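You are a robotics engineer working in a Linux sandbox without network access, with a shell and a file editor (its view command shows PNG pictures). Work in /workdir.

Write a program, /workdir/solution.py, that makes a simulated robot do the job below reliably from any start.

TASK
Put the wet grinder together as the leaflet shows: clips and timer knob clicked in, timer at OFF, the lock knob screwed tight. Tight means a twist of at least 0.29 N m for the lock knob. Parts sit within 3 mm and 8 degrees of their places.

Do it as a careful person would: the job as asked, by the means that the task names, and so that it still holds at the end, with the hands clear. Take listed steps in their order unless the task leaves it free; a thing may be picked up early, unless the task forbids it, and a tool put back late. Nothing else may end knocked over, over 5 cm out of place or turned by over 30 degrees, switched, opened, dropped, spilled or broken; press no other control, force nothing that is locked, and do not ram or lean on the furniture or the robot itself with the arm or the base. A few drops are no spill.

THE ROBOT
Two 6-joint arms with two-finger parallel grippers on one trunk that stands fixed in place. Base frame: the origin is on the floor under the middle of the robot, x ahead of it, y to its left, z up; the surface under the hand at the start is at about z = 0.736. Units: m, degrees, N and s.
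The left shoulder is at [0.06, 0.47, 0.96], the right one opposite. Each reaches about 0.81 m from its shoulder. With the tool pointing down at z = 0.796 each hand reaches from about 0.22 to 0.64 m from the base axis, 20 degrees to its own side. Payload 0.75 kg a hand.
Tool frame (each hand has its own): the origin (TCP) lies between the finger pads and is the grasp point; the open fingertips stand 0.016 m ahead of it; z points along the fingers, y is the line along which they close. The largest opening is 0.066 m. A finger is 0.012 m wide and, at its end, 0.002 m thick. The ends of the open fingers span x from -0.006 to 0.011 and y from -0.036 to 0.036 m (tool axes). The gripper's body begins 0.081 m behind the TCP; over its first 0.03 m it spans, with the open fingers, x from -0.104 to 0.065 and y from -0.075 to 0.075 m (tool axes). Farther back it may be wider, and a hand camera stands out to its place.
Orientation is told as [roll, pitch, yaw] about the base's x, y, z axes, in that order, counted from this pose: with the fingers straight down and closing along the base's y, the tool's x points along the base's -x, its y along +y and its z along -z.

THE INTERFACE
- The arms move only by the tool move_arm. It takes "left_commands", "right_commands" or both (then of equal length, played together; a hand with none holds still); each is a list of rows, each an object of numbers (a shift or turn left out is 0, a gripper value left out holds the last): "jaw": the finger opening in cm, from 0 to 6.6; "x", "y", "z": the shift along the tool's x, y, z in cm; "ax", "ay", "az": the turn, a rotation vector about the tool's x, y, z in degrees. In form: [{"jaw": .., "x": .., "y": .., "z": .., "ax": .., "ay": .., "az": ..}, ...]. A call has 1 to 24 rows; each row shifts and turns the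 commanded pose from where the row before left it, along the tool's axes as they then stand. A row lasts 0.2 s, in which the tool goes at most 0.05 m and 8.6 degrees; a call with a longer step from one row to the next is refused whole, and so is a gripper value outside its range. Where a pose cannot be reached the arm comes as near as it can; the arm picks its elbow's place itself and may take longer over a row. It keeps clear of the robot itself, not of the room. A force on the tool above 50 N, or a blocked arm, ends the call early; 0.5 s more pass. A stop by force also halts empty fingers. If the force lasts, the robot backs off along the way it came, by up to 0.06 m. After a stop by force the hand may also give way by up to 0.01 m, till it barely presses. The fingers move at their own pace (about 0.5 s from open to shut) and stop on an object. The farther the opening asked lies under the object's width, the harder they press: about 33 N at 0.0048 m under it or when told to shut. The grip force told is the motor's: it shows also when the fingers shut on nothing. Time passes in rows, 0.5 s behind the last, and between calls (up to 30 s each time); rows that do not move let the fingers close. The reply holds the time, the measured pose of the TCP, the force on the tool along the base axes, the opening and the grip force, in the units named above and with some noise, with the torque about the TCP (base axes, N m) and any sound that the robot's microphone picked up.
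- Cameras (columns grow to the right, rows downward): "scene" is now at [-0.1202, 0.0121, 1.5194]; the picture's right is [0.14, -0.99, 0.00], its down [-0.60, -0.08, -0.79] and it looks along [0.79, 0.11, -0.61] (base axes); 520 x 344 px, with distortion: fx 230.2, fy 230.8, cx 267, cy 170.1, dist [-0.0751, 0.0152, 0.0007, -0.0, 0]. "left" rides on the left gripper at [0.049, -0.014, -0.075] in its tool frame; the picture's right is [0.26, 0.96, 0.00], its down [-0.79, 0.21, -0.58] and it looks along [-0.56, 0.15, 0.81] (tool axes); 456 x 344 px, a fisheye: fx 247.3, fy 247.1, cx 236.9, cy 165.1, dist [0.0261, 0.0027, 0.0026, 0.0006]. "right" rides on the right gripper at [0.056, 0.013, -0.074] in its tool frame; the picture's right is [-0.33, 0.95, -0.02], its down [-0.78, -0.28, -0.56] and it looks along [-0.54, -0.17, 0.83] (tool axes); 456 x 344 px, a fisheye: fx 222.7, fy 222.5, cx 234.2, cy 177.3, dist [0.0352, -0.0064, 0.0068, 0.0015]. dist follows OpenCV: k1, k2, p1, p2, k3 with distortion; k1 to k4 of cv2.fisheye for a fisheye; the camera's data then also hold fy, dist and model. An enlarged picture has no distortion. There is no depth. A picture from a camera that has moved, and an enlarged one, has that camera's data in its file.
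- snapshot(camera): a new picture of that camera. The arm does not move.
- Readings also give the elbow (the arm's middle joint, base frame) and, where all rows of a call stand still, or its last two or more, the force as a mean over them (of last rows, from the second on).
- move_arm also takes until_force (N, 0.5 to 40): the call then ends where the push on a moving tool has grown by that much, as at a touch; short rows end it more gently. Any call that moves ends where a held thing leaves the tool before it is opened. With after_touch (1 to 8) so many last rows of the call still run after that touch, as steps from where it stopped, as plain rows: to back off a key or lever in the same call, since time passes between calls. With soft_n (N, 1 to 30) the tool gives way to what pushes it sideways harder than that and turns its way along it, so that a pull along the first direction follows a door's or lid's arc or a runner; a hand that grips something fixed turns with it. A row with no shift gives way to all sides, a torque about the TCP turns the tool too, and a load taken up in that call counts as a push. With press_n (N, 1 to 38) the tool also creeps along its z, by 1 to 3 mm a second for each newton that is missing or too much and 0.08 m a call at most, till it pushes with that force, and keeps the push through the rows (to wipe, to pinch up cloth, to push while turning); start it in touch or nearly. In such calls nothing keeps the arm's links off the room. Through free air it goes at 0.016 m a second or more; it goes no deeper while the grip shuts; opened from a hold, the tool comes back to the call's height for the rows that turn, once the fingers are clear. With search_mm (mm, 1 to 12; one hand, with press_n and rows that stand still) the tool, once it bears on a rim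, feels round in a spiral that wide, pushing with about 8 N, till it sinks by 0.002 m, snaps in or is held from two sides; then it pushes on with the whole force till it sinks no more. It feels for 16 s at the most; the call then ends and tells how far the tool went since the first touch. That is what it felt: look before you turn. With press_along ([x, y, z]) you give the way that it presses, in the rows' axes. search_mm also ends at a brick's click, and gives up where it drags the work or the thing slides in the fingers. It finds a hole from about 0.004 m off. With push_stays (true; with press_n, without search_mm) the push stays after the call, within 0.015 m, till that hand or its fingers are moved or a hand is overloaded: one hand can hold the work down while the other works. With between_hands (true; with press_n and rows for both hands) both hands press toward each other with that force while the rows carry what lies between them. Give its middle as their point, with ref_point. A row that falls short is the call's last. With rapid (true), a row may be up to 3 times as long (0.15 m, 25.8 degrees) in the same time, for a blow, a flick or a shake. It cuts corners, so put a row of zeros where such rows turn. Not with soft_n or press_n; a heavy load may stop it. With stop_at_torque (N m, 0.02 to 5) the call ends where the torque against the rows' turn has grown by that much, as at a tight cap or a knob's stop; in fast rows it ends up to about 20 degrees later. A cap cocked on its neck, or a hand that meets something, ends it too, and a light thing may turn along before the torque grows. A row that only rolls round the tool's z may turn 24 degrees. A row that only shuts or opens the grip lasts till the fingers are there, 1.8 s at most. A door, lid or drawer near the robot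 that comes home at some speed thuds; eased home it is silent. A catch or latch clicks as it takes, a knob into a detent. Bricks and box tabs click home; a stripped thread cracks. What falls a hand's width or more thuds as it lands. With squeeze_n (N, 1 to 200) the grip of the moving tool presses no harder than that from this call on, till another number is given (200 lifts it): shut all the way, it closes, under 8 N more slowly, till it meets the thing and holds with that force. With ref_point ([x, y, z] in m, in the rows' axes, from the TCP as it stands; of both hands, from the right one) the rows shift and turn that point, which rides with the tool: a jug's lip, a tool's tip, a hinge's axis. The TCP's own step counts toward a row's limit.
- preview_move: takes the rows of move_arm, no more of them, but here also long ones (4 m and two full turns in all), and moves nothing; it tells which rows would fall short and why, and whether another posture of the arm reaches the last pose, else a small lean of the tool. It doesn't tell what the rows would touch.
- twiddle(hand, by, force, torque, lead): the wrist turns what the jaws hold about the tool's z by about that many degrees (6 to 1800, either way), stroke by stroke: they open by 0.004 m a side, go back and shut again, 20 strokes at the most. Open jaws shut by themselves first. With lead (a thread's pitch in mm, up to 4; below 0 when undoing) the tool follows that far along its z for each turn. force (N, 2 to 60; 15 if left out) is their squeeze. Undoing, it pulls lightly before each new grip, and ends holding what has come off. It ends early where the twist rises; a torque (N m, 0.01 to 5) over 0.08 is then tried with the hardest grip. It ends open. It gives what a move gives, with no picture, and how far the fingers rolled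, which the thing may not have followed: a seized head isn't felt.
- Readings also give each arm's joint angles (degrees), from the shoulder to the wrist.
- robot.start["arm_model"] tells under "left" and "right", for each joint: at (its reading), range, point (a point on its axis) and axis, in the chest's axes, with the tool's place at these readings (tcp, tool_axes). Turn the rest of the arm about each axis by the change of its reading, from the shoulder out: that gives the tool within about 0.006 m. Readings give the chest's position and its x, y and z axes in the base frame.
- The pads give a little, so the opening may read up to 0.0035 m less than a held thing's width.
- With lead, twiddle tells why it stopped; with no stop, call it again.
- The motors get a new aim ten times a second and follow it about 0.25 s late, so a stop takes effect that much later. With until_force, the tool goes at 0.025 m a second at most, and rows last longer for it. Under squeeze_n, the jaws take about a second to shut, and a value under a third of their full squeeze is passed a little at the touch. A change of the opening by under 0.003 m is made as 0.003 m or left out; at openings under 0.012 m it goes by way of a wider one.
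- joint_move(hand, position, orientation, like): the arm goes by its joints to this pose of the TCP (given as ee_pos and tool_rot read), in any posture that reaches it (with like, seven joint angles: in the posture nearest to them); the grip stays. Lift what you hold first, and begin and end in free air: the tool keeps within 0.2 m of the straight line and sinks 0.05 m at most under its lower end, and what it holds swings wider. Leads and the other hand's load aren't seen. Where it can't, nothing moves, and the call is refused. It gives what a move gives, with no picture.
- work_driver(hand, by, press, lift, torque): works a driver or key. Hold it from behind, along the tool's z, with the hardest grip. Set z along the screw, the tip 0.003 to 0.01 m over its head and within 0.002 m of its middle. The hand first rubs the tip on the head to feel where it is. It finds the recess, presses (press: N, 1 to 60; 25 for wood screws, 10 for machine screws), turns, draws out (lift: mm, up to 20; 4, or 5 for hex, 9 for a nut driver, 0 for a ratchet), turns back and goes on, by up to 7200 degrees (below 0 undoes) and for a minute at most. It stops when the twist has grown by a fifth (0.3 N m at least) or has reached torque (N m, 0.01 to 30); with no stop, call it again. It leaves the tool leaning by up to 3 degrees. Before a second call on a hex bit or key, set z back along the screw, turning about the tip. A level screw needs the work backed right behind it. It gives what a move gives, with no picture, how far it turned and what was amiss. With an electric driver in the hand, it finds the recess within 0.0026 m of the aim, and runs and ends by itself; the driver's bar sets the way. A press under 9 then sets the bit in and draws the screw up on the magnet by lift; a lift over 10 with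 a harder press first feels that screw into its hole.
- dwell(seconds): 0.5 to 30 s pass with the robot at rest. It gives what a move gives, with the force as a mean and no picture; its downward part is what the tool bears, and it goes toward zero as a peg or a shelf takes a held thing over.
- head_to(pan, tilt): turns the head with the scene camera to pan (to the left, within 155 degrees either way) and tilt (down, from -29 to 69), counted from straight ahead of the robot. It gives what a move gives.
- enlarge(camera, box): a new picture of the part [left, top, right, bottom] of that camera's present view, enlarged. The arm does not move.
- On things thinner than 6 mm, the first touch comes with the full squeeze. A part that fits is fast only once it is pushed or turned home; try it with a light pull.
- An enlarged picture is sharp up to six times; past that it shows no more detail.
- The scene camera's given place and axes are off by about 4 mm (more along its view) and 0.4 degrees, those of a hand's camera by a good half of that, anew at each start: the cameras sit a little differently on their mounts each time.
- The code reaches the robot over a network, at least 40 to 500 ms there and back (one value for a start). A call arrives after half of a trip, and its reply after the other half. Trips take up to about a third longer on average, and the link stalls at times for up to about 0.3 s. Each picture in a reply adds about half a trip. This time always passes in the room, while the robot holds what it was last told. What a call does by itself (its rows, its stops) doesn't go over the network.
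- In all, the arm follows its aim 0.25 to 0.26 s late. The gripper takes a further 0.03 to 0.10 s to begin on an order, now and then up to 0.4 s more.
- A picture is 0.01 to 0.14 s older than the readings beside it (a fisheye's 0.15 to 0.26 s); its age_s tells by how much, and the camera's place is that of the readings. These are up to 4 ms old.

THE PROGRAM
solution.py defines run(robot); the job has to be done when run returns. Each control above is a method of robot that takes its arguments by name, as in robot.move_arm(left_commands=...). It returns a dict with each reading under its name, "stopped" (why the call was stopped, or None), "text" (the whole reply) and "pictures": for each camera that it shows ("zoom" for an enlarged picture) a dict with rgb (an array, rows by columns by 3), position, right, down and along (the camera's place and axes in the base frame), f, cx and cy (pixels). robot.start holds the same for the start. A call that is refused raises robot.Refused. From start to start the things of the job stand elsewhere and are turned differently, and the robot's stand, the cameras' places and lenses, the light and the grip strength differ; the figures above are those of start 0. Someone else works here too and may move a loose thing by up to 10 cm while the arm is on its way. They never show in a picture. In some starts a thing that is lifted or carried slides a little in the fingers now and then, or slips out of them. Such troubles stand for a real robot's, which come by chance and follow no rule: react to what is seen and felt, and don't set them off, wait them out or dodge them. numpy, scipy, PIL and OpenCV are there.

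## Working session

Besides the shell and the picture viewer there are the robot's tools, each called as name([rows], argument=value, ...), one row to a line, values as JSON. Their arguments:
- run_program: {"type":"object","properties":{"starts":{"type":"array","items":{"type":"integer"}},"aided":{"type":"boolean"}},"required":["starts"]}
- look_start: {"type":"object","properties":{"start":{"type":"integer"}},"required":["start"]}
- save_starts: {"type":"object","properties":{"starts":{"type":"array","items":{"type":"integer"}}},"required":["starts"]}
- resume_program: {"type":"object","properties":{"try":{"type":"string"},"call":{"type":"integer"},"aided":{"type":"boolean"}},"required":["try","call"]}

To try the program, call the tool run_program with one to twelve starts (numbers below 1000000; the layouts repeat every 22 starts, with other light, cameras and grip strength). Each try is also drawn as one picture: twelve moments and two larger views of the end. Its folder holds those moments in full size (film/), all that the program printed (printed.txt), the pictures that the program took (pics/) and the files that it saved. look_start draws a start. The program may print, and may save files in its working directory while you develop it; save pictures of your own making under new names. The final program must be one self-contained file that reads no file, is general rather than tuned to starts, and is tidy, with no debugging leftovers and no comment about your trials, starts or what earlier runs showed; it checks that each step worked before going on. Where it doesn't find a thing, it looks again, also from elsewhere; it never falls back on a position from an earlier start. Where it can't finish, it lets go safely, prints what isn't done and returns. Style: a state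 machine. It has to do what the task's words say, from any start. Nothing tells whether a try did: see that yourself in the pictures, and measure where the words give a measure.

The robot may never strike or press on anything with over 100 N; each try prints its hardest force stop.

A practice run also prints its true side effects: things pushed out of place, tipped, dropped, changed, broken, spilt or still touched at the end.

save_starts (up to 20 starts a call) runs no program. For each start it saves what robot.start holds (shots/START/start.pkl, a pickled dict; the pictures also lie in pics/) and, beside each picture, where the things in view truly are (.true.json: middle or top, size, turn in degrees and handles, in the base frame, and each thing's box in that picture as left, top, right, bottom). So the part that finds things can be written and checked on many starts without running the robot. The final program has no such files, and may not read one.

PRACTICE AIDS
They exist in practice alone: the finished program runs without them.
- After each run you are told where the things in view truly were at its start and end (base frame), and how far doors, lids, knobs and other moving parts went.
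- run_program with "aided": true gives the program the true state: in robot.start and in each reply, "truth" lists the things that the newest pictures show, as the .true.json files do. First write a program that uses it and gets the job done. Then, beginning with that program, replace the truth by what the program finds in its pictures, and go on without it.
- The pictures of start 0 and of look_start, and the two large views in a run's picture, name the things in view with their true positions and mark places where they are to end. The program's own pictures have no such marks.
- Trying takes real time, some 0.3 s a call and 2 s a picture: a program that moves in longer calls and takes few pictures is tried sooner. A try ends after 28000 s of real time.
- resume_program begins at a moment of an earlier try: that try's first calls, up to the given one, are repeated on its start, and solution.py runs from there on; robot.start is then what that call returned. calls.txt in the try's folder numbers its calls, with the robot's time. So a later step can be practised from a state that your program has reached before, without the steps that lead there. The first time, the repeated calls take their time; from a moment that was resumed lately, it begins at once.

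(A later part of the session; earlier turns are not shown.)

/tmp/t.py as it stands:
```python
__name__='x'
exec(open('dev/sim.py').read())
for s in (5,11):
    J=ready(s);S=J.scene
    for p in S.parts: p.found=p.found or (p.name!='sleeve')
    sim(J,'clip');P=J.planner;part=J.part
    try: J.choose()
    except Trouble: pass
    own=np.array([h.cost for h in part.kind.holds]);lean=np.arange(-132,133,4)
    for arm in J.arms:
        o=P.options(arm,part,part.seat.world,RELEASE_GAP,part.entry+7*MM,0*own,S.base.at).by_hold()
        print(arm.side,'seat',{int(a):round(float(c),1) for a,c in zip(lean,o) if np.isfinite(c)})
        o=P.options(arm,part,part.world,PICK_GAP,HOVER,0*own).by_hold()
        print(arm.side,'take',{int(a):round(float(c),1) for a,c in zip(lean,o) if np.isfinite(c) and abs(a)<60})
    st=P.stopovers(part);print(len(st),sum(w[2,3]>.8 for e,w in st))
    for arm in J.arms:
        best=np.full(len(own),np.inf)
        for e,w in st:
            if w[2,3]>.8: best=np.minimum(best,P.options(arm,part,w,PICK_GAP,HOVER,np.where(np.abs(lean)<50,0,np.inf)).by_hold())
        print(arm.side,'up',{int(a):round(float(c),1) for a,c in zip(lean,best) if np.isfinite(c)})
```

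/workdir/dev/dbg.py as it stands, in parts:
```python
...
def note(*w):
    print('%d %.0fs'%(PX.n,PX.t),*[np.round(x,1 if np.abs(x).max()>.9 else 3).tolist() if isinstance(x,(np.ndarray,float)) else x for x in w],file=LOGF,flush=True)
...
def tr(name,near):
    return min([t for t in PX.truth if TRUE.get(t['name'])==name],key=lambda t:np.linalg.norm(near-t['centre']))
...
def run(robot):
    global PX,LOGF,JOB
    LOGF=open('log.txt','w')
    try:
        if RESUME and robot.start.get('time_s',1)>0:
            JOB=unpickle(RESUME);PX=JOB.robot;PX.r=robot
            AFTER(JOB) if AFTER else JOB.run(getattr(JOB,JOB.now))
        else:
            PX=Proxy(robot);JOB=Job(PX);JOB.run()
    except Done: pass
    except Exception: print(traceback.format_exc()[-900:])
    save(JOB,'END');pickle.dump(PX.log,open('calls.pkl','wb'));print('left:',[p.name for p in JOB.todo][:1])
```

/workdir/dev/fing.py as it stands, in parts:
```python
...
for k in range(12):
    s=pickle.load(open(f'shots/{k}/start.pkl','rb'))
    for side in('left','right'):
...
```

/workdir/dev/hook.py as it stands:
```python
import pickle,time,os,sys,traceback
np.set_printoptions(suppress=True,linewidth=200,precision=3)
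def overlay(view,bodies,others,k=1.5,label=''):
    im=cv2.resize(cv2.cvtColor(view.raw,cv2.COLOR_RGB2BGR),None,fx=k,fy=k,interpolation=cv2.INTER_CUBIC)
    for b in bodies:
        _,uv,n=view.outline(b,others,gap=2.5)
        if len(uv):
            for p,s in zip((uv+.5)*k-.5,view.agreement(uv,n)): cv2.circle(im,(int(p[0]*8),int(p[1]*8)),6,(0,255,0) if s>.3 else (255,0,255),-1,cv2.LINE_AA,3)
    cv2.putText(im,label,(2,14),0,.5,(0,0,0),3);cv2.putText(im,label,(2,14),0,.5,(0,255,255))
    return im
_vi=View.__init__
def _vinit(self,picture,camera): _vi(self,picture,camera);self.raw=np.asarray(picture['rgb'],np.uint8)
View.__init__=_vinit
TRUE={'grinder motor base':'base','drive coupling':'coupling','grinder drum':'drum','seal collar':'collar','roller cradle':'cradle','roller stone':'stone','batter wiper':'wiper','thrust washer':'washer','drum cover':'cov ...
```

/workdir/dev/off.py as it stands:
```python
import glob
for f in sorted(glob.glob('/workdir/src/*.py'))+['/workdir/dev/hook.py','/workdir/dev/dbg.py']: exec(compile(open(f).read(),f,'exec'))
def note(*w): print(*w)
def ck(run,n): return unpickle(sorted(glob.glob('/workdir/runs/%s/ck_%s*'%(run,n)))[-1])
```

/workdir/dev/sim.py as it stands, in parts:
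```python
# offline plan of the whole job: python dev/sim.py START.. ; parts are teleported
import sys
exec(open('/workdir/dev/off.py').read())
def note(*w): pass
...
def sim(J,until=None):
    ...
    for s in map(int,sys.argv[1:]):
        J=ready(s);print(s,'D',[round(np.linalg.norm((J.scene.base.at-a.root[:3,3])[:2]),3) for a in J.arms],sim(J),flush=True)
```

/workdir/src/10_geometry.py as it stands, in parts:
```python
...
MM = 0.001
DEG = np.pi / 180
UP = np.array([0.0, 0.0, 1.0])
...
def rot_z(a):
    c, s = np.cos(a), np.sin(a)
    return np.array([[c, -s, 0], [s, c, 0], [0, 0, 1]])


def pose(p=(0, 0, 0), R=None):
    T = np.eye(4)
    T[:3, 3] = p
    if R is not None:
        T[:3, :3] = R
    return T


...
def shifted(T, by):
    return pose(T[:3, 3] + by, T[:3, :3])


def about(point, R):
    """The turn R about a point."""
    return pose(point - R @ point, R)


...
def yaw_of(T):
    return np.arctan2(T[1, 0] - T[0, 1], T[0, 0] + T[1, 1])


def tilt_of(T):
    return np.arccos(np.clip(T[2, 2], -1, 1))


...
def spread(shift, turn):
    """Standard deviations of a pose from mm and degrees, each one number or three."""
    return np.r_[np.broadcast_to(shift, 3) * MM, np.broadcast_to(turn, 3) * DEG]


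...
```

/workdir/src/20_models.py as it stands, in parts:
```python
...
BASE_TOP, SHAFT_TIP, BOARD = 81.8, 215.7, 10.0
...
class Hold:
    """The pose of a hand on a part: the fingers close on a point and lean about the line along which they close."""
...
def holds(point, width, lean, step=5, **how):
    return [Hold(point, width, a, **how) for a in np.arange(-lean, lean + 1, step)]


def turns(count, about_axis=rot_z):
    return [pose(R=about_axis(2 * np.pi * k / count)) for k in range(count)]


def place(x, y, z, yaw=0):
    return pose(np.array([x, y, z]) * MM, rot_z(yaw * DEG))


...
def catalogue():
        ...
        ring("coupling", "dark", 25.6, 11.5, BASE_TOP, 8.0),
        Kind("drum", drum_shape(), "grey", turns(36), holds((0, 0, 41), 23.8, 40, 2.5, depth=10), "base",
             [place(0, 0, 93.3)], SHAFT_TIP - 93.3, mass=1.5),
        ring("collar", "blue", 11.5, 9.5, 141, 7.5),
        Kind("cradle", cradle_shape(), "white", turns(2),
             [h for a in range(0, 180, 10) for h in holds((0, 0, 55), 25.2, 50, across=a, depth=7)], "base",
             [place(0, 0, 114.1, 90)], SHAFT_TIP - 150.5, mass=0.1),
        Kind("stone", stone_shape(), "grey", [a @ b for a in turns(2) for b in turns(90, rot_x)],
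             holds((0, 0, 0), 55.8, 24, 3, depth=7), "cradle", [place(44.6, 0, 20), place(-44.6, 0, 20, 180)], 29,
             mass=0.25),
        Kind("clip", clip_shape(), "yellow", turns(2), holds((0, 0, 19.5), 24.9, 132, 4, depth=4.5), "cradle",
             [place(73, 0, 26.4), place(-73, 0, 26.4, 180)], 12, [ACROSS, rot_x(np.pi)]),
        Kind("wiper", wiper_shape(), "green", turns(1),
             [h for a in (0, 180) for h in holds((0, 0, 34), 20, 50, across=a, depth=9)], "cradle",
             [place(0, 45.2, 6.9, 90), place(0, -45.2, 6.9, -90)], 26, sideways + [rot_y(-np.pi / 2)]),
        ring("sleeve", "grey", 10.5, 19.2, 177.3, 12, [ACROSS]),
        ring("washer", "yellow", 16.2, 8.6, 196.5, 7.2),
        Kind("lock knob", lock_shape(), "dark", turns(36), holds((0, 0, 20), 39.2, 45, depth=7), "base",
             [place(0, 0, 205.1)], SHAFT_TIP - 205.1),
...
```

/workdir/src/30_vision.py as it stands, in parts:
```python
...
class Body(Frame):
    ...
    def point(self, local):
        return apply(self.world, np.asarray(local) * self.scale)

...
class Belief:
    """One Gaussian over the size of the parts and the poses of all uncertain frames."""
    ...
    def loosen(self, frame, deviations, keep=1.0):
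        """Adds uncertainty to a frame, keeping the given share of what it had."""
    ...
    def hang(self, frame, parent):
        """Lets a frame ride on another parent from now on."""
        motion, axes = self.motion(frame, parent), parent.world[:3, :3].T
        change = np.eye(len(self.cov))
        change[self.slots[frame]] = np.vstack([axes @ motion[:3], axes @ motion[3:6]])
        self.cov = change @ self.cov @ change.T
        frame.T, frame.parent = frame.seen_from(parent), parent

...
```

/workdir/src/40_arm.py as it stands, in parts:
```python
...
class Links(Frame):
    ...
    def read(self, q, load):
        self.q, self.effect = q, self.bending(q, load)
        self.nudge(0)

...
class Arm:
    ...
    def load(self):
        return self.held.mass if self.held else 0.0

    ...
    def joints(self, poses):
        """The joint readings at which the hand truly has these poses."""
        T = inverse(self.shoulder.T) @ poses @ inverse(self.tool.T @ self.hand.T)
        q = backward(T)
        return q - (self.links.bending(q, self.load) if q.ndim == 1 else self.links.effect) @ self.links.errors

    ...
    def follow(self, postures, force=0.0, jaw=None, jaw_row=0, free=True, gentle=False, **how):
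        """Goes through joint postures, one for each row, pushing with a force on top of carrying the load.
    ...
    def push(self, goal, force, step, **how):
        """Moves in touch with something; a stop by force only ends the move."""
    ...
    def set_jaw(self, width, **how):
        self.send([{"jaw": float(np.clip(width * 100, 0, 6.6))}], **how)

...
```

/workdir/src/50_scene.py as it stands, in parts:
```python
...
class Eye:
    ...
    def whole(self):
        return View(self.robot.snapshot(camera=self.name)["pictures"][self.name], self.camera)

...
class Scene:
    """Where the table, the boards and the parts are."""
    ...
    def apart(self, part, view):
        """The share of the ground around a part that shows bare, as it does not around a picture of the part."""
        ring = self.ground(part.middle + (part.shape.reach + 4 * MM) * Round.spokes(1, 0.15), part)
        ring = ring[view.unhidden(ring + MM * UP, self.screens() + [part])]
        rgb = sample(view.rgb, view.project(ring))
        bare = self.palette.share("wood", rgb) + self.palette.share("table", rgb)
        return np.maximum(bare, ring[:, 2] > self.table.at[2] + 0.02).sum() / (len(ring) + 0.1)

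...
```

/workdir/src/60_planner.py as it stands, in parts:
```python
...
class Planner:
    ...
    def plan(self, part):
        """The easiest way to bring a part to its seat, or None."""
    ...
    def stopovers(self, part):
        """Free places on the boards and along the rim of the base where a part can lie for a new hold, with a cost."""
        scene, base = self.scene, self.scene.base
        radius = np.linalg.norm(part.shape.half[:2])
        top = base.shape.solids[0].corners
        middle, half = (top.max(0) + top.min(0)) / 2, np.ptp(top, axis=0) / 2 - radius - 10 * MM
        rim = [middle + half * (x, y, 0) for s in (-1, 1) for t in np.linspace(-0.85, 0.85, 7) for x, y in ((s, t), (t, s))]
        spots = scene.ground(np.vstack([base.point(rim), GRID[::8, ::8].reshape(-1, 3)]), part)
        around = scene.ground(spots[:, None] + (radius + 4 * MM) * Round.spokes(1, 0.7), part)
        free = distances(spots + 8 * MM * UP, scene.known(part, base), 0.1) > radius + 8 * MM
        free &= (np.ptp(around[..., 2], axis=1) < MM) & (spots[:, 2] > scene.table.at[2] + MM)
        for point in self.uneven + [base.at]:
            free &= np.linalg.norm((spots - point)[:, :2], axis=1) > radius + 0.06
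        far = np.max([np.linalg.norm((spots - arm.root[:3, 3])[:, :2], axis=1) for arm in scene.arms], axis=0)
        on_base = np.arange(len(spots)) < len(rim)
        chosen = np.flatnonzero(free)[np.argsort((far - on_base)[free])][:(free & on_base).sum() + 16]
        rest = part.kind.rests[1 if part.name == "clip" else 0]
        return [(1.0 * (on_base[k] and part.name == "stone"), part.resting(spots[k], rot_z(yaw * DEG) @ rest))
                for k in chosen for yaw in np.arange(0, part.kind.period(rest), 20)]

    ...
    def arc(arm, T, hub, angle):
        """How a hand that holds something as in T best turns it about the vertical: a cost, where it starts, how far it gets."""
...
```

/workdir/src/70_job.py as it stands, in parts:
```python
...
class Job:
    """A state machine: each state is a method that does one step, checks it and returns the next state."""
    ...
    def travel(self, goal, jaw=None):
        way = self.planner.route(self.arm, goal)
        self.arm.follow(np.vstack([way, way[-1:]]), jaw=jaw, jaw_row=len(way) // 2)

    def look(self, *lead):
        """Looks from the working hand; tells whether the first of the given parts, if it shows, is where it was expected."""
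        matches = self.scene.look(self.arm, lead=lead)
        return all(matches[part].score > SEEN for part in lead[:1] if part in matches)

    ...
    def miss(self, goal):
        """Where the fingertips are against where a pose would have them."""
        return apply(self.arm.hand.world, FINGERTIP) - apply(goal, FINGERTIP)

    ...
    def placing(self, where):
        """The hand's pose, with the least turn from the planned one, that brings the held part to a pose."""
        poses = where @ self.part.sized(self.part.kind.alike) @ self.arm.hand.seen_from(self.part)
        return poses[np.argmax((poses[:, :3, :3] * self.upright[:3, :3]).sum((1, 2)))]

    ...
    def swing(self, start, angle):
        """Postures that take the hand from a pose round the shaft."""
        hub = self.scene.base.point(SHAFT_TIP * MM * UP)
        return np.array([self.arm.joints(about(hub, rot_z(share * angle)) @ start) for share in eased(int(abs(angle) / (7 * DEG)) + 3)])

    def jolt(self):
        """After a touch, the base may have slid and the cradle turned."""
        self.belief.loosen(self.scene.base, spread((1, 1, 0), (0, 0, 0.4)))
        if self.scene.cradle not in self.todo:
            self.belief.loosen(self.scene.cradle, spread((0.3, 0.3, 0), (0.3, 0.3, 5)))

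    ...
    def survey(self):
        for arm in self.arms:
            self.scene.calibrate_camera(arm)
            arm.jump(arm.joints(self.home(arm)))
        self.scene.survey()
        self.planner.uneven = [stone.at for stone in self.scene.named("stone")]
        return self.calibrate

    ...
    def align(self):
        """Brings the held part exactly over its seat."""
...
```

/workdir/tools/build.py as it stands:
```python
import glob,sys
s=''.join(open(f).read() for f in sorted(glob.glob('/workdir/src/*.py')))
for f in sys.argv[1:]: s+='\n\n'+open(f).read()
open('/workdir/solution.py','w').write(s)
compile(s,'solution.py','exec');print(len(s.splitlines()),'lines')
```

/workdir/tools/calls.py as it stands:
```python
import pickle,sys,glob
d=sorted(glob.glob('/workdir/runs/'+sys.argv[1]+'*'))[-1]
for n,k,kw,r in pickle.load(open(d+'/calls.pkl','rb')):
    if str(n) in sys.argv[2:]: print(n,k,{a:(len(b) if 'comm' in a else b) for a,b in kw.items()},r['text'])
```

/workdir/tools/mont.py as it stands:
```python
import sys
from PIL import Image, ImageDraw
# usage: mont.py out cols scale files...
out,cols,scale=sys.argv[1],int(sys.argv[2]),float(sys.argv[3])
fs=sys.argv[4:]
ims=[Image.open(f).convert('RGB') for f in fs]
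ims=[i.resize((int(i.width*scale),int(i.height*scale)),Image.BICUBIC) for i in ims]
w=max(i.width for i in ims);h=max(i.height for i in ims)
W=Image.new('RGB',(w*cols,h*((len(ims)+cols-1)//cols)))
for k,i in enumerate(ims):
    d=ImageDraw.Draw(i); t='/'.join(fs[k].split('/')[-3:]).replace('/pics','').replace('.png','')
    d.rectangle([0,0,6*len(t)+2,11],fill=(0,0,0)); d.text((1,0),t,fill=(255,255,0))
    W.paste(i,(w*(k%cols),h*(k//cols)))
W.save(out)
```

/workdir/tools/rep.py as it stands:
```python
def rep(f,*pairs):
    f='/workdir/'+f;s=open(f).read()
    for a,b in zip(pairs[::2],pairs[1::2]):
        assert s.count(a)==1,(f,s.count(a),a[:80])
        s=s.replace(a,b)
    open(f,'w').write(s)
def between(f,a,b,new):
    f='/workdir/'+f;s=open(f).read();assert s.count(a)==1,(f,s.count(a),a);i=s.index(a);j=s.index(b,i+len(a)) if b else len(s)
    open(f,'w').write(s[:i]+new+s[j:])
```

```bash
cd /workdir && PYTHONPATH=tools python - <<'E'
from rep import rep
rep('src/20_models.py','''def turns(count''','''def clip_holds():
    """Holds on the ends of a clip's head; the slanting ones stay clear of what the clip may lie on."""
    slanting = [(a, np.cos(a * DEG), np.sin(a * DEG)) for a in (*range(20, 40, 4), *range(40, 131, 10))]
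    return holds((0, 0, 19.5), 24.9, 16, 4, depth=4.5) + [
        Hold((s * (2.6 - 4.9 * abs(cos) - 3 * sin), 0, 17.2 + 2.2 * cos), 24.9, s * a, depth=3)
        for a, cos, sin in slanting for s in (-1, 1)]


def turns(count''','holds((0, 0, 19.5), 24.9, 132, 4, depth=4.5), "cradle"','clip_holds(), "cradle"')
E
sed -i 's/lean=np.arange(-132,133,4)/lean=np.array([round(np.degrees(np.arctan2(h.T[0,2],-h.T[2,2]))) for h in part.kind.holds])/; s/J=ready(s);S=J.scene/J=ready(s);S=J.scene;J.planner.fouling={}/' /tmp/t.py; OMP_NUM_THREADS=1 python /tmp/t.py
```

```text
left seat {-16: 0.4, -12: 0.4, -8: 0.9, -4: 1.8, 0: 4.0, 4: 4.6, 8: 1.8, 12: 0.6, 16: 0.4}
left take {}
right seat {-12: 0.6, -8: 0.6, -4: 1.3, 0: 3.4, 4: 5.0, 8: 2.3, 12: 1.4, 16: 3.5}
right take {}
558 414
left up {-20: 0.7, 20: 1.3, -24: 0.6, 24: 0.6, -28: 0.5, 28: 0.3, -32: 0.5, 32: 0.3, -36: 0.4, 36: 0.3, -40: 0.4, 40: 0.2}
right up {-20: 1.0, 20: 2.6, -24: 0.9, 24: 1.4, -28: 0.7, 28: 0.6, -32: 0.7, 32: 0.5, -36: 0.6, 36: 0.4, -40: 0.5, 40: 0.4}
left seat {-12: 2.8, -8: 2.3, -4: 3.2, 0: 5.4, 4: 5.1, 8: 3.4, 12: 4.6, -32: 5.7, -36: 5.4}
left take {}
right seat {-36: 8.6}
right take {-40: 2.4, -50: 0.6}
558 468
left up {-20: 0.7, 20: 1.5, -24: 0.6, 24: 0.7, -28: 0.5, 28: 0.3, -32: 0.5, 32: 0.2, -36: 0.4, 36: 0.1, -40: 0.4, 40: 0.1}
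right up {-20: 0.7, 20: 0.7, -24: 0.6, 24: 0.5, -28: 0.5, 28: 0.3, -32: 0.5, 32: 0.3, -36: 0.4, 36: 0.3, -40: 0.3, 40: 0.3}
```

```bash
cd /workdir && PYTHONPATH=tools python - <<'E'
from rep import rep
rep('src/20_models.py','for a in (*range(20, 40, 4), *range(40, 131, 10))]','for a in (*range(8, 40, 4), *range(40, 131, 10))]',
'Hold((s * (2.6 - 4.9 * abs(cos) - 3 * sin), 0, 17.2 + 2.2 * cos), 24.9, s * a, depth=3)','Hold((s * (min(3.6 - 4.9 * abs(cos), 2.6) - 3 * sin), 0, 17.2 + 3.8 * cos), 24.9, s * a, depth=3)',
'[place(44.6, 0, 20), place(-44.6, 0, 20, 180)]','[place(44.2, 0, 20), place(-44.2, 0, 20, 180)]')
rep('src/60_planner.py','- radius - 10 * MM','- radius - 6 * MM')
E
OMP_NUM_THREADS=1 python /tmp/t.py
```

```text
left seat {-16: 0.3, -12: 0.4, -8: 0.5, -4: 1.8, 0: 4.0, 4: 4.6, 8: 0.7, 12: 0.5, 16: 0.4, -20: 0.3, 20: 0.6, -24: 0.4, 24: 2.7, -28: 0.5, 28: 3.6, -32: 0.5, 32: 4.0, -36: 4.0, 36: 3.7, 40: 4.2, 50: 4.0}
left take {}
right seat {-12: 3.0, -8: 2.4, -4: 3.4, 0: 5.5, 4: 6.4, 8: 2.8, 12: 3.1, 16: 4.5, -24: 1.4, -28: 1.1, -32: 1.0, -36: 4.5}
right take {}
558 414
left up {-8: 4.0, -12: 2.9, -16: 2.5, -20: 1.8, 20: 2.3, -24: 1.7, 24: 2.3, -28: 1.6, 28: 1.1, -32: 1.5, 32: 1.1, -36: 1.4, 36: 1.0, -40: 1.5, 40: 1.0}
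right up {-16: 3.9, 16: 5.0, -20: 3.8, 20: 5.0, -24: 3.4, 24: 3.2, -28: 3.2, 28: 2.7, -32: 3.3, 32: 2.7, -36: 3.0, 36: 2.6, -40: 1.9, 40: 2.5}
left seat {-12: 3.1, -8: 2.1, -4: 3.2, 0: 5.4, 4: 5.1, 8: 2.7, 12: 3.7, -28: 2.9, -32: 2.4, -36: 4.0}
left take {}
right seat {}
right take {-40: 3.6, -50: 2.3}
558 468
left up {-8: 4.6, -12: 3.0, -16: 2.8, -20: 2.2, 20: 2.6, -24: 2.1, 24: 2.5, -28: 2.0, 28: 2.4, -32: 2.0, 32: 2.0, -36: 1.9, 36: 1.9, -40: 1.8, 40: 1.8}
right up {-12: 3.4, -16: 2.1, -20: 1.8, 20: 2.7, -24: 1.8, 24: 1.6, -28: 1.7, 28: 1.6, -32: 1.6, 32: 1.5, -36: 1.6, 36: 1.5, -40: 1.5, 40: 1.5}
```

```bash
cd /workdir && python - <<'E'
s=open('dev/sim.py').read()
s=s.replace("S=J.scene\n    if s in","S=J.scene;J.planner.fouling={}\n    for p in S.parts: p.found=p in J.belief.slots\n    if s in").replace("[round(np.linalg.norm((J.scene.base.at-a.root[:3,3])[:2]),3)","[round(float(np.linalg.norm((J.scene.base.at-a.root[:3,3])[:2])),3)")
open('dev/sim.py','w').write(s)
E
cat > tools/simall.sh <<'E'
export OMP_NUM_THREADS=1
python dev/sim.py 0 1 2 3 4 5 > /tmp/a.txt 2>&1 &  python dev/sim.py 6 7 8 9 10 11 > /tmp/b.txt 2>&1; wait; cat /tmp/a.txt /tmp/b.txt
E
bash tools/simall.sh | sed 's/coup.*ston:[^ ]* //; s/wipe.*cove/cove/'
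```

```text
0 D [0.587, 0.634] clip:r10.8/20>(6s) turnr30 clip:l2.3/58 clip:r10.7/30> turnr-60 clip:l2.4/58 cove:l3.1/45 time:r0.4/15
1 D [0.604, 0.581] clip:r9.6/20>(5s) clip:r2.7/78 clip:r9.4/40> clip:r2.4/66 cove:l2.0/45 
  !!timer knob
2 D [0.601, 0.591] clip:r9.3/0>(10s) clip:r4.5/58 clip:r0.3/8 cove:l1.9/45 time:r0.6/15
3 D [0.58, 0.637] clip:r9.9/30>(6s) clip:l2.9/58 turnr-110 turnl-60 clip:r4.4/0 turnl75 cove:l2.0/40 time:r0.2/10
4 D [0.587, 0.609] clip:r10.8/0>(13s) clip:r5.8/54 clip:r12.3/30>(7s) turnr45 clip:l2.7/62 cove:l2.1/45 time:r0.4/15
5 D [0.561, 0.589] clip:r14.5/10>(15s) clip:r5.9/58 turnr-105 clip:r7.6/54 cove:l1.6/15 time:r0.4/15
6 D [0.585, 0.608] clip:r16.1/40>(10s) turnr30 clip:l5.2/66 clip:r8.5/54 cove:l1.4/20 time:r0.3/10
7 D [0.604, 0.607] ?stone clip:r9.2/10>(6s) clip:r2.7/58 clip:r1.2/8 
  !!cove:l2.1/45 time:r0.4/15
8 D [0.531, 0.671] clip:r9.5/28>(5s) clip:l2.4/66 clip:r9.0/0>(4s) clip:l3.8/54 turnl60 cove:l1.7/45 time:r0.3/10
9 D [0.61, 0.554] clip:r0.1/8 clip:r0.5/20 cove:l2.3/45 time:r0.2/10
10 D [0.621, 0.519] clip:r5.3/54 clip:r9.5/20>(5s) clip:r2.8/66 cove:l5.7/50 time:r0.3/15
11 D [0.598, 0.643] clip:r10.7/0>(4s) turnr45 clip:l3.8/58 clip:r11.1/0> turnl-105 clip:l4.3/58 cove:l1.9/40 time:r0.5/15
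```

```bash
cd /workdir; python - <<'E'
import json,glob,pickle
for s in range(12):
    L=pickle.load(open('runs/038_start%d/calls.pkl'%s,'rb'))
    d={}
    for n,k,kw,r in L:
        for t in r.get('truth') or []:
            if t.get('tilt') and t['name']!='roller stone': d[t['name'],tuple(round(x,1) for x in t['centre'])]=t['tilt']
    print(s,[(k[0],v) for k,v in d.items()])
print(set(t['name'] for n,k,kw,r in L for t in r.get('truth') or []))
E
grep -A2 "^7 D" /tmp/b.txt; ls runs/038_start10/pics | head -30 | tr '\n' ' '; python tools/mont.py /tmp/m.png 2 1.0 runs/038_start10/pics/003_zoom.png runs/038_start7/pics/003_zoom.png
```

```text
0 [('axle clip', 90), ('axle clip', 90)]
1 [('axle clip', 90), ('axle clip', 90)]
2 [('axle clip', 90)]
3 [('axle clip', 90)]
4 [('axle clip', 90)]
5 [('axle clip', 90), ('axle clip', 90)]
6 [('axle clip', 90), ('axle clip', 90)]
7 [('axle clip', 90)]
8 [('axle clip', 90)]
9 []
10 [('axle clip', 90), ('axle clip', 90)]
11 [('axle clip', 90), ('axle clip', 90)]
{'axle clip', 'grinder drum', 'roller stone', 'timer knob', 'pressure sleeve', 'thrust washer', 'parts board', 'drive coupling', 'batter wiper', 'lock knob', 'wet grinder leaflet', 'drum cover', 'roller cradle', 'grinder motor base', 'seal collar'}
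7 D [0.604, 0.607] coup:r1.3/35 drum:l1.8/32 coll:r0.7/15 crad:r0.5/25 ston:r1.9/3 ?stone clip:r9.2/10>(6s) clip:r2.7/58 clip:r1.2/8 
  !!wiper wipe:r1.8/25 ?sleeve wash:r0.9/20 lock:r2.1/35 cove:l2.1/45 time:r0.4/15
8 D [0.531, 0.671] coup:l1.1/35 drum:l0.5/10 coll:r1.8/35 crad:r1.6/40 ston:r8.5/6> ston:l3.4/32 ston:r9.7/15> ston:l4.9/26 clip:r9.5/28>(5s) clip:l2.4/66 clip:r9.0/0>(4s) clip:l3.8/54 turnl60 wipe:r1.3/20 turnl-165 wipe:r1.4/25 turnl-75 slee:l1.1/50 wash:r1.6/40 lock:r3.7/35 cove:l1.7/45 time:r0.3/10
000_left.json 000_left.png 000_right.json 000_right.png 000_scene.json 000_scene.png 005_scene.json 005_scene.png 006_zoom.json 006_zoom.png 007_zoom.json 007_zoom.png 008_zoom.json 008_zoom.png 009_zoom.json 009_zoom.png 010_zoom.json 010_zoom.png 011_zoom.json 011_zoom.png 013_zoom.json 013_zoom.png 014_zoom.json 014_zoom.png 015_zoom.json 015_zoom.png 018_left.json 018_left.png 021_left.json 021_left.png Traceback (most recent call last):
  File "/workdir/tools/mont.py", line 6, in <module>
    ims=[Image.open(f).convert('RGB') for f in fs]
         ~~~~~~~~~~^^^
    fp = builtins.open(filename, "rb")
FileNotFoundError: [Errno 2] No such file or directory: 'runs/038_start10/pics/003_zoom.png'
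```

```bash
cd /workdir && ls runs/038_start10/v*.jpg runs/038_start7/v*.jpg | tr '\n' ' '; python tools/mont.py /tmp/m.png 2 1.0 runs/038_start10/pics/006_zoom.png runs/038_start7/pics/006_zoom.png $(ls runs/038_start10/v*.jpg | sed -n 5p) $(ls runs/038_start7/v*.jpg | sed -n 5p)
```

```text
runs/038_start10/v015.jpg runs/038_start10/v017.jpg runs/038_start10/v019.jpg runs/038_start10/v021.jpg runs/038_start10/v025.jpg runs/038_start10/v027.jpg runs/038_start10/v029.jpg runs/038_start10/v031.jpg runs/038_start10/v039.jpg runs/038_start10/v042.jpg runs/038_start10/v045.jpg runs/038_start10/v048.jpg runs/038_start7/v016.jpg runs/038_start7/v018.jpg runs/038_start7/v020.jpg runs/038_start7/v022.jpg runs/038_start7/v026.jpg runs/038_start7/v028.jpg runs/038_start7/v030.jpg runs/038_start7/v032.jpg runs/038_start7/v036.jpg runs/038_start7/v043.jpg runs/038_start7/v046.jpg runs/038_start7/v049.jpg 
```

View /tmp/m.png

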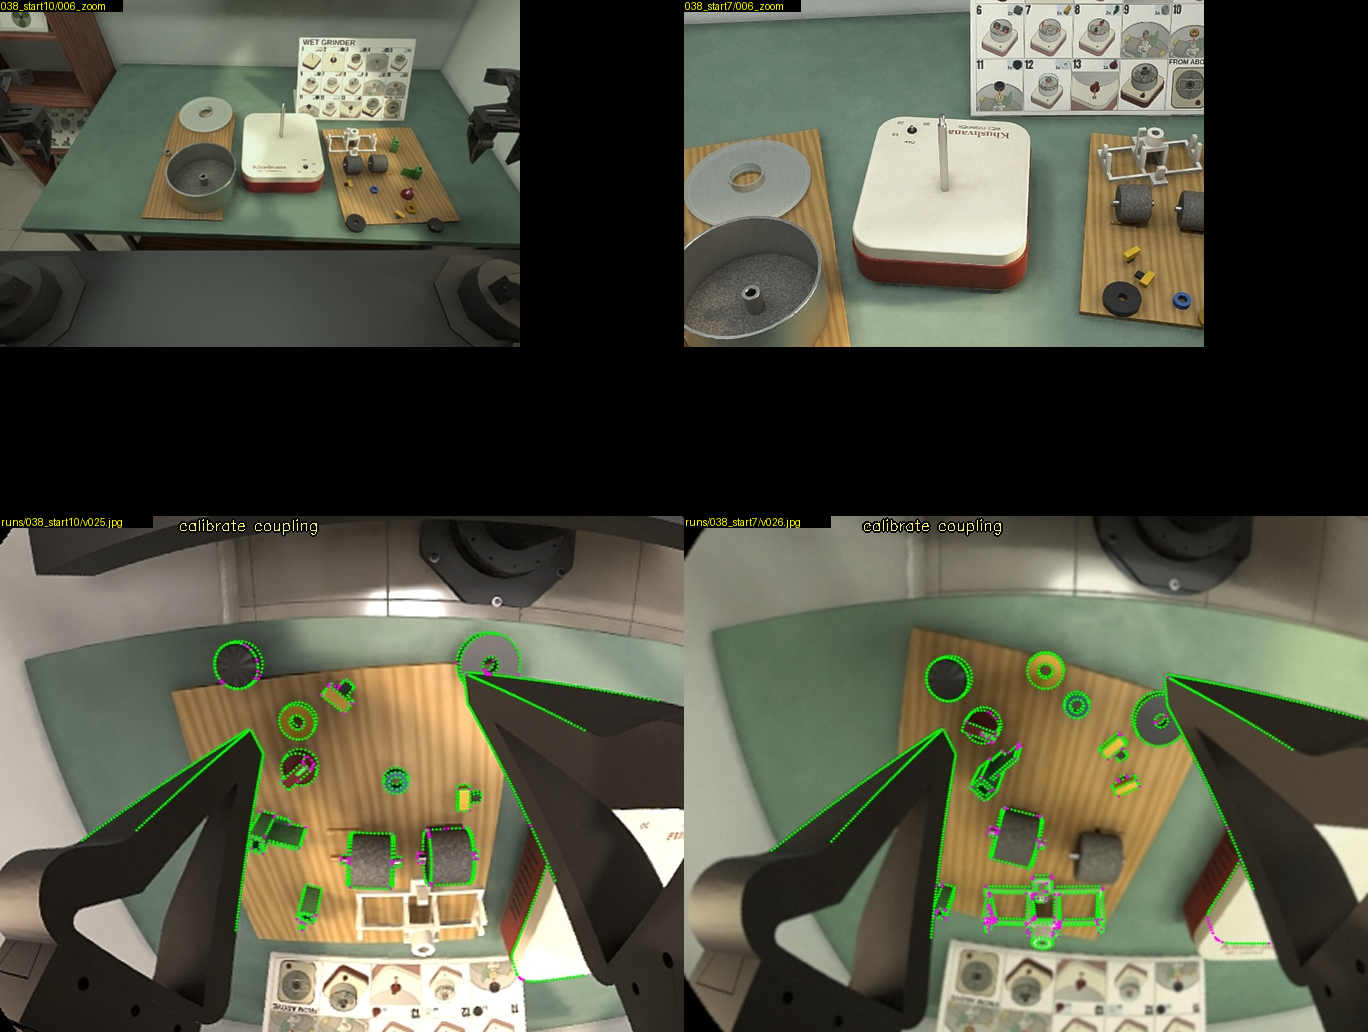

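```bash
cd /workdir && ls runs/037_start9/ck_38* runs/037_start9/ck_20*; cat > /tmp/x.py <<'E'
RESUME='/workdir/runs/037_start9/ck_382_insert_lock.pkl'
def AFTER(J):
    arm,part=J.arm,J.part;hub=J.scene.base.point(SHAFT_TIP*MM*UP)
    M=lambda:np.array(arm.reply[arm.side+'_moment'])
    cost,J.upright,spin=J.planner.arc(arm,shifted(J.placing(part.seat.world),10*MM*UP),hub,-2*np.pi)
    note('arc',cost,spin/DEG)
    J.travel(shifted(J.upright,15*MM*UP));J.align()
    goal=shifted(J.placing(part.seat.world),(part.entry-3*MM)*UP)
    arm.push(goal,-4*UP,4*MM);note('touch',J.miss(goal)/MM,arm.force,M())
    J.look(part);note(tr('lock knob',part.at))
    for k in range(26):
        start=shifted(goal,J.miss(goal)[2]*UP)
        arm.push(J.swing(start,spin),-3*UP*(k<2),0,stop_at_torque=1.0)
        note('stroke',k,J.miss(about(hub,rot_z(spin))@goal)/MM,arm.force,M()*10,arm.width/MM)
        if k==0: J.belief.hang(part,J.scene.base);arm.held=None
        arm.set_jaw(0.05)
        J.jolt();J.belief.loosen(part,spread((.1,.1,1),0));J.look(part);t=tr('lock knob',part.at);note('true',t['centre'],t['yaw'],t['tilt'],part.T[2,3]/MM/part.scale,tr('cradle',part.at)['yaw'])
        hub=J.scene.base.point(SHAFT_TIP*MM*UP)
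        goal=pose(part.at,goal[:3,:3]@J.plan.grip[:3,:3].T)@J.plan.grip
        arm.follow(J.swing(goal,spin)[::-1][::2].tolist() and np.vstack([J.swing(goal,spin)[::-1][1:],arm.joints(goal)]))
        arm.set_jaw(0);note('closed',J.miss(goal)/MM,arm.force,M()*10)
E
python tools/build.py dev/hook.py dev/dbg.py /tmp/x.py
```

```text
runs/037_start9/ck_200_choose_clip.pkl
runs/037_start9/ck_200_pick_clip.pkl
runs/037_start9/ck_200_tick_off_stone.pkl
runs/037_start9/ck_205_carry_clip.pkl
runs/037_start9/ck_206_align_clip.pkl
runs/037_start9/ck_382_insert_END.pkl
runs/037_start9/ck_382_insert_lock.pkl
2140 lines
```

resume_program(try="037_start9", call=382, aided=true)

```text
start 9: the program ran to its end; ended at 1101 s after 189 calls; force stops 0; side effects: wg lock is still touched; picture: runs/039_start9/film.png
truly, at the start (base frame, m): grinder motor base middle [0.464, -0.025, 0.851], turned -105.0 degrees; drive coupling middle [0.319, -0.24, 0.756], turned 156.0 degrees; grinder drum middle [0.374, 0.299, 0.795], turned -61.0 degrees; seal collar middle [0.306, -0.312, 0.755], turned 138.0 degrees; roller cradle middle [0.594, -0.287, 0.783], turned 132.0 degrees; roller stone middle [0.469, -0.258, 0.778], turned 94.0 degrees; batter wiper middle [0.614, -0.399, 0.772], turned 120.0 degrees; roller stone middle [0.475, -0.333, 0.779], turned 80.0 degrees; batter wiper middle [0.425, -0.375, 0.772], turned 2.0 degrees; thrust washer middle [0.301, -0.396, 0.755], turned -64.0 degrees; drum cover middle [0.64, 0.259, 0.763], turned -22.0 degrees; axle clip middle [0.368, -0.277, 0.762], turned 25.0 degrees; axle clip middle [0.404, -0.306, 0.762], turned 40.0 degrees; lock knob middle [0.331, -0.439, 0.765], turned 145.0 degrees; timer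 knob middle [0.365, -0.399, 0.763], turned -122.0 degrees; parts board middle [0.474, -0.347, 0.747], turned -86.0 degrees
truly, at the end (base frame, m): grinder motor base middle [0.373, -0.041, 0.851], turned -111.0 degrees; grinder drum middle [0.393, -0.05, 0.881], turned -69.0 degrees; seal collar middle [0.393, -0.049, 0.89], turned 105.0 degrees; roller cradle middle [0.393, -0.049, 0.89], turned -112.0 degrees; roller stone middle [0.376, -0.093, 0.878], turned 68.0 degrees; batter wiper middle [0.334, -0.025, 0.887], turned 68.0 degrees; roller stone middle [0.41, -0.006, 0.878], turned 68.0 degrees; batter wiper middle [0.452, -0.072, 0.887], turned -112.0 degrees; pressure sleeve middle [0.393, -0.049, 0.932], turned -83.0 degrees; thrust washer middle [0.393, -0.049, 0.946], turned 31.0 degrees; drum cover middle [0.64, 0.259, 0.763], turned -22.0 degrees; axle clip middle [0.422, 0.021, 0.898], turned -112.0 degrees; axle clip middle [0.382, -0.137, 0.862], turned -97.0 degrees; lock knob middle [0.393, -0.049, 0.965], turned -6.0 degrees; timer knob middle [0.365, -0.399, 0.763], turned -122.0 degrees; parts board middle [0.475, -0.347, 0.747], turned -86.0 degrees
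left: ['lock knob']
```

```bash
cd /workdir; grep -v "look\|align" runs/039_start9/log.txt | grep -v closed | cut -c1-120 | sed 's/, / /g'; grep closed runs/039_start9/log.txt | head -8; python tools/calls.py 039 570 2>&1 | cut -c1-200 | head -8
```

```text
382 608s arc 0.544 -180.0
387 616s touch [-0.3 -1.8 3.3] [24.1 22.5 7.4] [-0.16 0.23 0.16]
388 616s {'name': 'lock knob' 'centre': [0.392 -0.037 0.977] 'size': [0.041 0.041 0.029] 'yaw': -161.0 'tilt': 1
390 624s stroke 0 [-0.4 2.3 -2.6] [-12.9 -24.8 -8.1] [8.0 -3.2 2.3] 39.4
392 625s true [0.393 -0.035 0.971] 18.0 0 210.9 -106.0
397 641s stroke 1 [0.5 1.1 -0.8] [-11.5 -20.3 0.3] [-0.9 -2.0 2.3] 39.4
399 642s true [0.393 -0.035 0.971] -162.0 0 210.3 -106.0
404 658s stroke 2 [0.0 1.5 -0.5] [-10.2 -18.4 -0.2] [-0.1 1.0 2.1] 39.4
406 658s true [0.393 -0.035 0.97] 19.0 0 209.5 -106.0
411 674s stroke 3 [0.0 1.3 -1.7] [-9.6 -18.7 -0.3] [0.4 -3.1 2.0] 39.4
413 675s true [0.393 -0.035 0.969] -160.0 0 208.9 -106.0
418 690s stroke 4 [0.9 0.9 -2.9] [-8.3 -17.8 -0.4] [0.2 1.5 2.8] 39.4
420 692s true [0.393 -0.035 0.969] 20.0 0 208.3 -106.0
425 708s stroke 5 [-0.5 1.9 -2.7] [-9.8 -18.7 -0.4] [-0.3 1.0 1.9] 39.4
427 708s true [0.393 -0.035 0.968] -159.0 0 207.7 -106.0
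432 724s stroke 6 [0.2 1.2 -2.6] [-9.3 -18.3 0.6] [-0.5 2.4 2.1] 39.4
434 725s true [0.393 -0.035 0.968] 21.0 0 207.1 -106.0
439 741s stroke 7 [0.1 1.3 -2.9] [-8.3 -17.5 1.0] [-0.3 -1.9 2.2] 39.4
441 742s true [0.393 -0.035 0.967] -159.0 0 206.5 -106.0
446 758s stroke 8 [0.7 1.6 -3.3] [-8.5 -18.7 0.7] [0.8 2.4 2.5] 39.4
448 759s true [0.393 -0.035 0.966] 21.0 0 206.0 -106.0
453 775s stroke 9 [-0.3 2.2 -1.6] [-8.6 -20.3 -1.1] [0.2 -2.4 2.4] 39.4
455 776s true [0.392 -0.035 0.966] -159.0 0 205.4 -106.0
460 792s stroke 10 [-0.4 2.4 -2.1] [-9.4 -22.0 0.2] [3.8 -0.6 10.3] 39.7
462 793s true [0.392 -0.035 0.965] 25.0 0 205.0 -106.0
467 812s stroke 11 [-3.8 4.9 -1.1] [-12.4 -20.3 -0.6] [1.8 -0.2 7.0] 39.7
469 814s true [0.392 -0.035 0.965] 18.0 0 205.0 -106.0
474 833s stroke 12 [-4.2 5.0 -1.7] [-12.8 -21.0 0.1] [2.8 -2.5 7.1] 39.7
476 834s true [0.392 -0.035 0.965] 16.0 0 205.0 -106.0
481 854s stroke 13 [-4.2 5.1 -1.4] [-11.9 -19.7 -0.4] [4.2 -2.8 7.1] 39.7
483 855s true [0.392 -0.035 0.965] 15.0 0 204.9 -107.0
488 873s stroke 14 [-4.7 5.0 -1.2] [-10.4 -18.4 0.2] [2.9 -2.9 7.7] 39.7
490 874s true [0.392 -0.035 0.965] 13.0 0 204.9 -107.0
495 892s stroke 15 [-2.3 3.6 -1.2] [-12.8 -22.0 -0.2] [3.0 -2.6 7.4] 40.0
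497 893s true [0.392 -0.035 0.965] 11.0 0 204.8 -107.0
502 910s stroke 16 [-3.3 4.4 -0.8] [-10.6 -20.1 -0.1] [4.5 -1.4 7.9] 40.0
504 911s true [0.392 -0.035 0.965] 10.0 0 204.8 -107.0
509 931s stroke 17 [-1.9 3.3 -1.0] [-13.8 -24.1 -0.2] [2.3 -2.8 8.4] 40.0
511 932s true [0.392 -0.035 0.965] 8.0 0 204.6 -107.0
516 950s stroke 18 [-3.4 4.1 1.0] [-12.4 -20.9 -0.3] [3.3 -2.0 9.1] 40.0
518 951s true [0.392 -0.035 0.965] 7.0 0 204.7 -107.0
523 971s stroke 19 [-2.7 3.8 0.9] [-11.0 -21.7 0.2] [3.3 -3.4 9.1] 39.7
525 972s true [0.392 -0.036 0.965] 5.0 0 204.6 -107.0
529 989s the right arm was stopped: stopped in row 21 (right hand): the held thing left t
529 989s stroke 20 [21.1 1.4 7.5] [8.0 14.4 4.7] [-2.8 1.0 -1.5] 0.0
531 991s true [0.387 -0.049 0.965] 0.0 0 204.6 -112.0
536 1004s the right arm was stopped: stopped in row 8 (right hand): the held thing left th
536 1004s stroke 21 [-12.5 17.7 13.3] [-10.7 -9.0 -5.7] [1.7 -1.4 -1.5] 0.0
538 1006s true [0.393 -0.05 0.965] 0.0 0 204.4 -112.0
544 1031s the right arm was stopped: stopped in row 4 (right hand): the held thing left th
544 1031s stroke 22 [25.4 -18.8 4.2] [-3.0 -6.8 -2.7] [2.0 -0.5 1.0] 0.0
546 1032s true [0.393 -0.049 0.965] -2.0 0 204.2 -112.0
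552 1054s stroke 23 [15.2 -10.3 -0.4] [-10.0 -31.0 0.5] [1.4 -2.6 5.9] 34.1
554 1054s true [0.393 -0.049 0.965] -4.0 0 204.6 -112.0
559 1074s stroke 24 [15.2 -9.3 -0.1] [-1.6 -17.1 1.2] [-0.4 -1.4 6.5] 34.4
561 1075s true [0.393 -0.049 0.965] -5.0 0 204.5 -112.0
566 1091s stroke 25 [8.1 -4.3 0.1] [-12.4 -29.8 0.8] [1.2 -3.2 7.8] 39.1
568 1092s true [0.393 -0.049 0.965] -6.0 0 204.6 -112.0
395 634s closed [-1.5, 0.6, 0.0] [-21.3, -19.5, -1.2] [-0.6, -2.2, -1.6]
402 651s closed [-1.0, 0.1, 0.3] [-18.8, -17.0, -1.7] [1.6, -0.5, -1.1]
409 667s closed [-0.8, 0.0, -0.9] [-21.8, -19.0, -2.1] [3.5, -2.1, -1.9]
416 684s closed [-1.4, 0.6, -2.5] [8.7, 7.4, 6.6] [-5.6, 1.5, 1.3]
423 701s closed [-0.1, -0.5, -2.1] [-18.8, -16.7, -0.8] [2.2, -0.3, -1.3]
430 718s closed [-0.7, 0.3, -2.1] [-20.0, -17.2, -1.8] [4.1, -1.8, -2.0]
437 734s closed [-0.3, 0.0, -2.3] [-19.7, -17.7, -2.4] [3.9, -2.1, -1.7]
444 751s closed [-1.4, 1.1, -2.6] [17.7, 14.0, 10.6] [-5.3, 1.1, 0.9]
570 move_arm {'right_commands': 4} time_s: 1099.7
left_ee_pos: [0.2473, 0.4447, 1.0785]
left_tool_rot: [1.5, 2.3, -0.4]
left_contact_force: [-1.6, 0.2, -1.1]
left_moment: [-0.02, 0.03, 0.02]
left_gripper_width: 0.0285
left_grip_force: 0.1
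left_joint angles: [8.9, -30.5, 0.0, 114.8, -1.1, 98.2, 8.3]
```

```bash
cd /workdir
cat > dev/replay.py <<'E'
# replays a run's recorded replies offline: J=replay('038_start7') or replay(run,'ckname')
exec(open('/workdir/dev/off.py').read())
import json
class Fake:
    class Refused(Exception): pass
    def __init__(s,run,after=0):
        d='/workdir/runs/'+run;L=pickle.load(open(d+'/calls.pkl','rb'))
        s.start=pickle.load(open(d+'/start.pkl' if os.path.exists(d+'/start.pkl') else '/workdir/shots/%s/start.pkl'%run.split('start')[1],'rb'))
        P=[f for f in sorted(glob.glob(d+'/pics/*.png'),key=lambda f:int(f.split('/')[-1].split('_')[0])) if '/000_' not in f]
        N=[n for n,k,_,_ in L if k in('snapshot','enlarge')];s.P=dict(zip(N,P[-len(N):]));s.L=[l for l in L if l[0]>after]
    def pic(s,n):
        f=s.P[n];p=json.load(open(f[:-3]+'json'));p=p.get('camera',p) if isinstance(p.get('camera'),dict) else p;p['rgb']=cv2.imread(f)[...,::-1].copy();return p
    def __getattr__(s,k):
        def f(**kw):
            n,kk,_,r=s.L.pop(0);assert k==kk,(n,k,kk);s.n=n
            if n in s.P: r['pictures']={'zoom' if k=='enlarge' else kw['camera']:s.pic(n)}
            return r
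        return f
Belief.observe=_ob;Job.step=lambda self,state:state()
def replay(run,name=None):
    if name is None: return Job(Fake(run))
    J=ck(run,name);J.robot.r=Fake(run,J.robot.n);return J
E
sed -i "s/PX=Proxy(robot);JOB=Job(PX)/pickle.dump(robot.start,open('start.pkl','wb'));PX=Proxy(robot);JOB=Job(PX)/" dev/dbg.py
cat > /tmp/t.py <<'E'
exec(open('dev/replay.py').read())
J=replay('038_start7');S=J.scene
tp=Scene.try_pose;ca=Scene.candidates
def t(s,part,view,T):
    r=tp(s,part,view,T)
    if part.name in('stone','wiper'): print('  ',part.name,part.middle,round(yaw_of(part.T)/DEG),round(tilt_of(part.T)/DEG),round(r,2),'apart',round(s.apart(part,view),2))
    return r
def c(s,part,view):
    r=ca(s,part,view)
    if part.name in('stone','wiper'): print(part.name,r[:,:2].round(3).tolist())
    return r
Scene.try_pose=t;Scene.candidates=c
J.survey()
E
python /tmp/t.py
```

```text
stone [[0.546, -0.308], [0.566, -0.22], [0.377, 0.316], [0.419, 0.235], [0.396, -0.181]]
   stone [ 0.551 -0.306  0.771] 81 0 0.53 apart 0.89
   stone [ 0.544 -0.307  0.771] 165 0 0.39 apart 0.83
   stone [ 0.574 -0.302  0.772] 26 0 0.29 apart 0.92
   stone [ 0.572 -0.221  0.772] 95 0 0.41 apart 0.97
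   stone [ 0.563 -0.219  0.773] 169 0 0.4 apart 0.94
   stone [ 0.572 -0.221  0.772] -2 0 0.36 apart 0.97
   stone [0.37  0.321 0.784] 75 0 0.16 apart 0.99
   stone [0.378 0.322 0.786] 2 0 0.17 apart 0.99
   stone [0.365 0.337 0.784] 120 0 0.11 apart 0.99
   stone [0.448 0.221 0.785] 130 0 0.15 apart 0.93
   stone [0.425 0.249 0.784] 25 0 0.17 apart 0.99
   stone [0.396 0.251 0.785] 70 0 0.14 apart 0.99
   stone [ 0.422 -0.195  0.772] 155 0 0.22 apart 0.97
   stone [ 0.42  -0.173  0.772] 75 0 0.11 apart 0.92
   stone [ 0.413 -0.187  0.772] -5 0 0.26 apart 0.94
   stone [ 0.551 -0.306  0.771] 81 0 0.53 apart 0.89
stone [[0.566, -0.224], [0.377, 0.316], [0.419, 0.235], [0.396, -0.181], [0.392, -0.374]]
   stone [ 0.573 -0.221  0.771] 96 0 0.4 apart 0.98
   stone [ 0.564 -0.219  0.772] 169 0 0.4 apart 0.94
   stone [ 0.572 -0.222  0.771] -2 0 0.36 apart 0.97
   stone [0.37  0.32  0.784] 76 0 0.17 apart 0.99
   stone [0.378 0.322 0.785] 2 0 0.17 apart 0.99
   stone [0.365 0.337 0.784] 120 0 0.11 apart 0.99
   stone [0.448 0.221 0.784] 130 0 0.15 apart 0.93
   stone [0.425 0.248 0.784] 22 0 0.19 apart 0.99
   stone [0.396 0.251 0.784] 70 0 0.14 apart 0.99
   stone [ 0.422 -0.196  0.772] 155 0 0.22 apart 0.97
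   stone [ 0.409 -0.176  0.772] 84 0 0.15 apart 0.94
   stone [ 0.413 -0.187  0.772] -6 0 0.26 apart 0.94
   stone [ 0.38  -0.36   0.771] 82 0 0.17 apart 0.88
   stone [ 0.379 -0.379  0.773] 171 0 0.18 apart 0.93
   stone [ 0.377 -0.379  0.771] -6 0 0.14 apart 0.94
wiper [[0.673, -0.407], [0.5, -0.343]]
   wiper [ 0.672 -0.408  0.765] -97 0 0.73 apart 0.97
   wiper [ 0.678 -0.405  0.754] 155 90 0.46 apart 0.92
   wiper [ 0.681 -0.413  0.754] -106 90 0.44 apart 0.89
   wiper [ 0.672 -0.408  0.765] -97 0 0.73 apart 0.97
wiper [[0.5, -0.343], [0.658, -0.403]]
   wiper [ 0.479 -0.329  0.765] 139 0 0.64 apart 0.8
   wiper [ 0.503 -0.35   0.765] -41 0 0.54 apart 0.88
   wiper [ 0.489 -0.349  0.754] 154 90 0.36 apart 0.74
   wiper [ 0.479 -0.329  0.765] 139 0 0.64 apart 0.8
```

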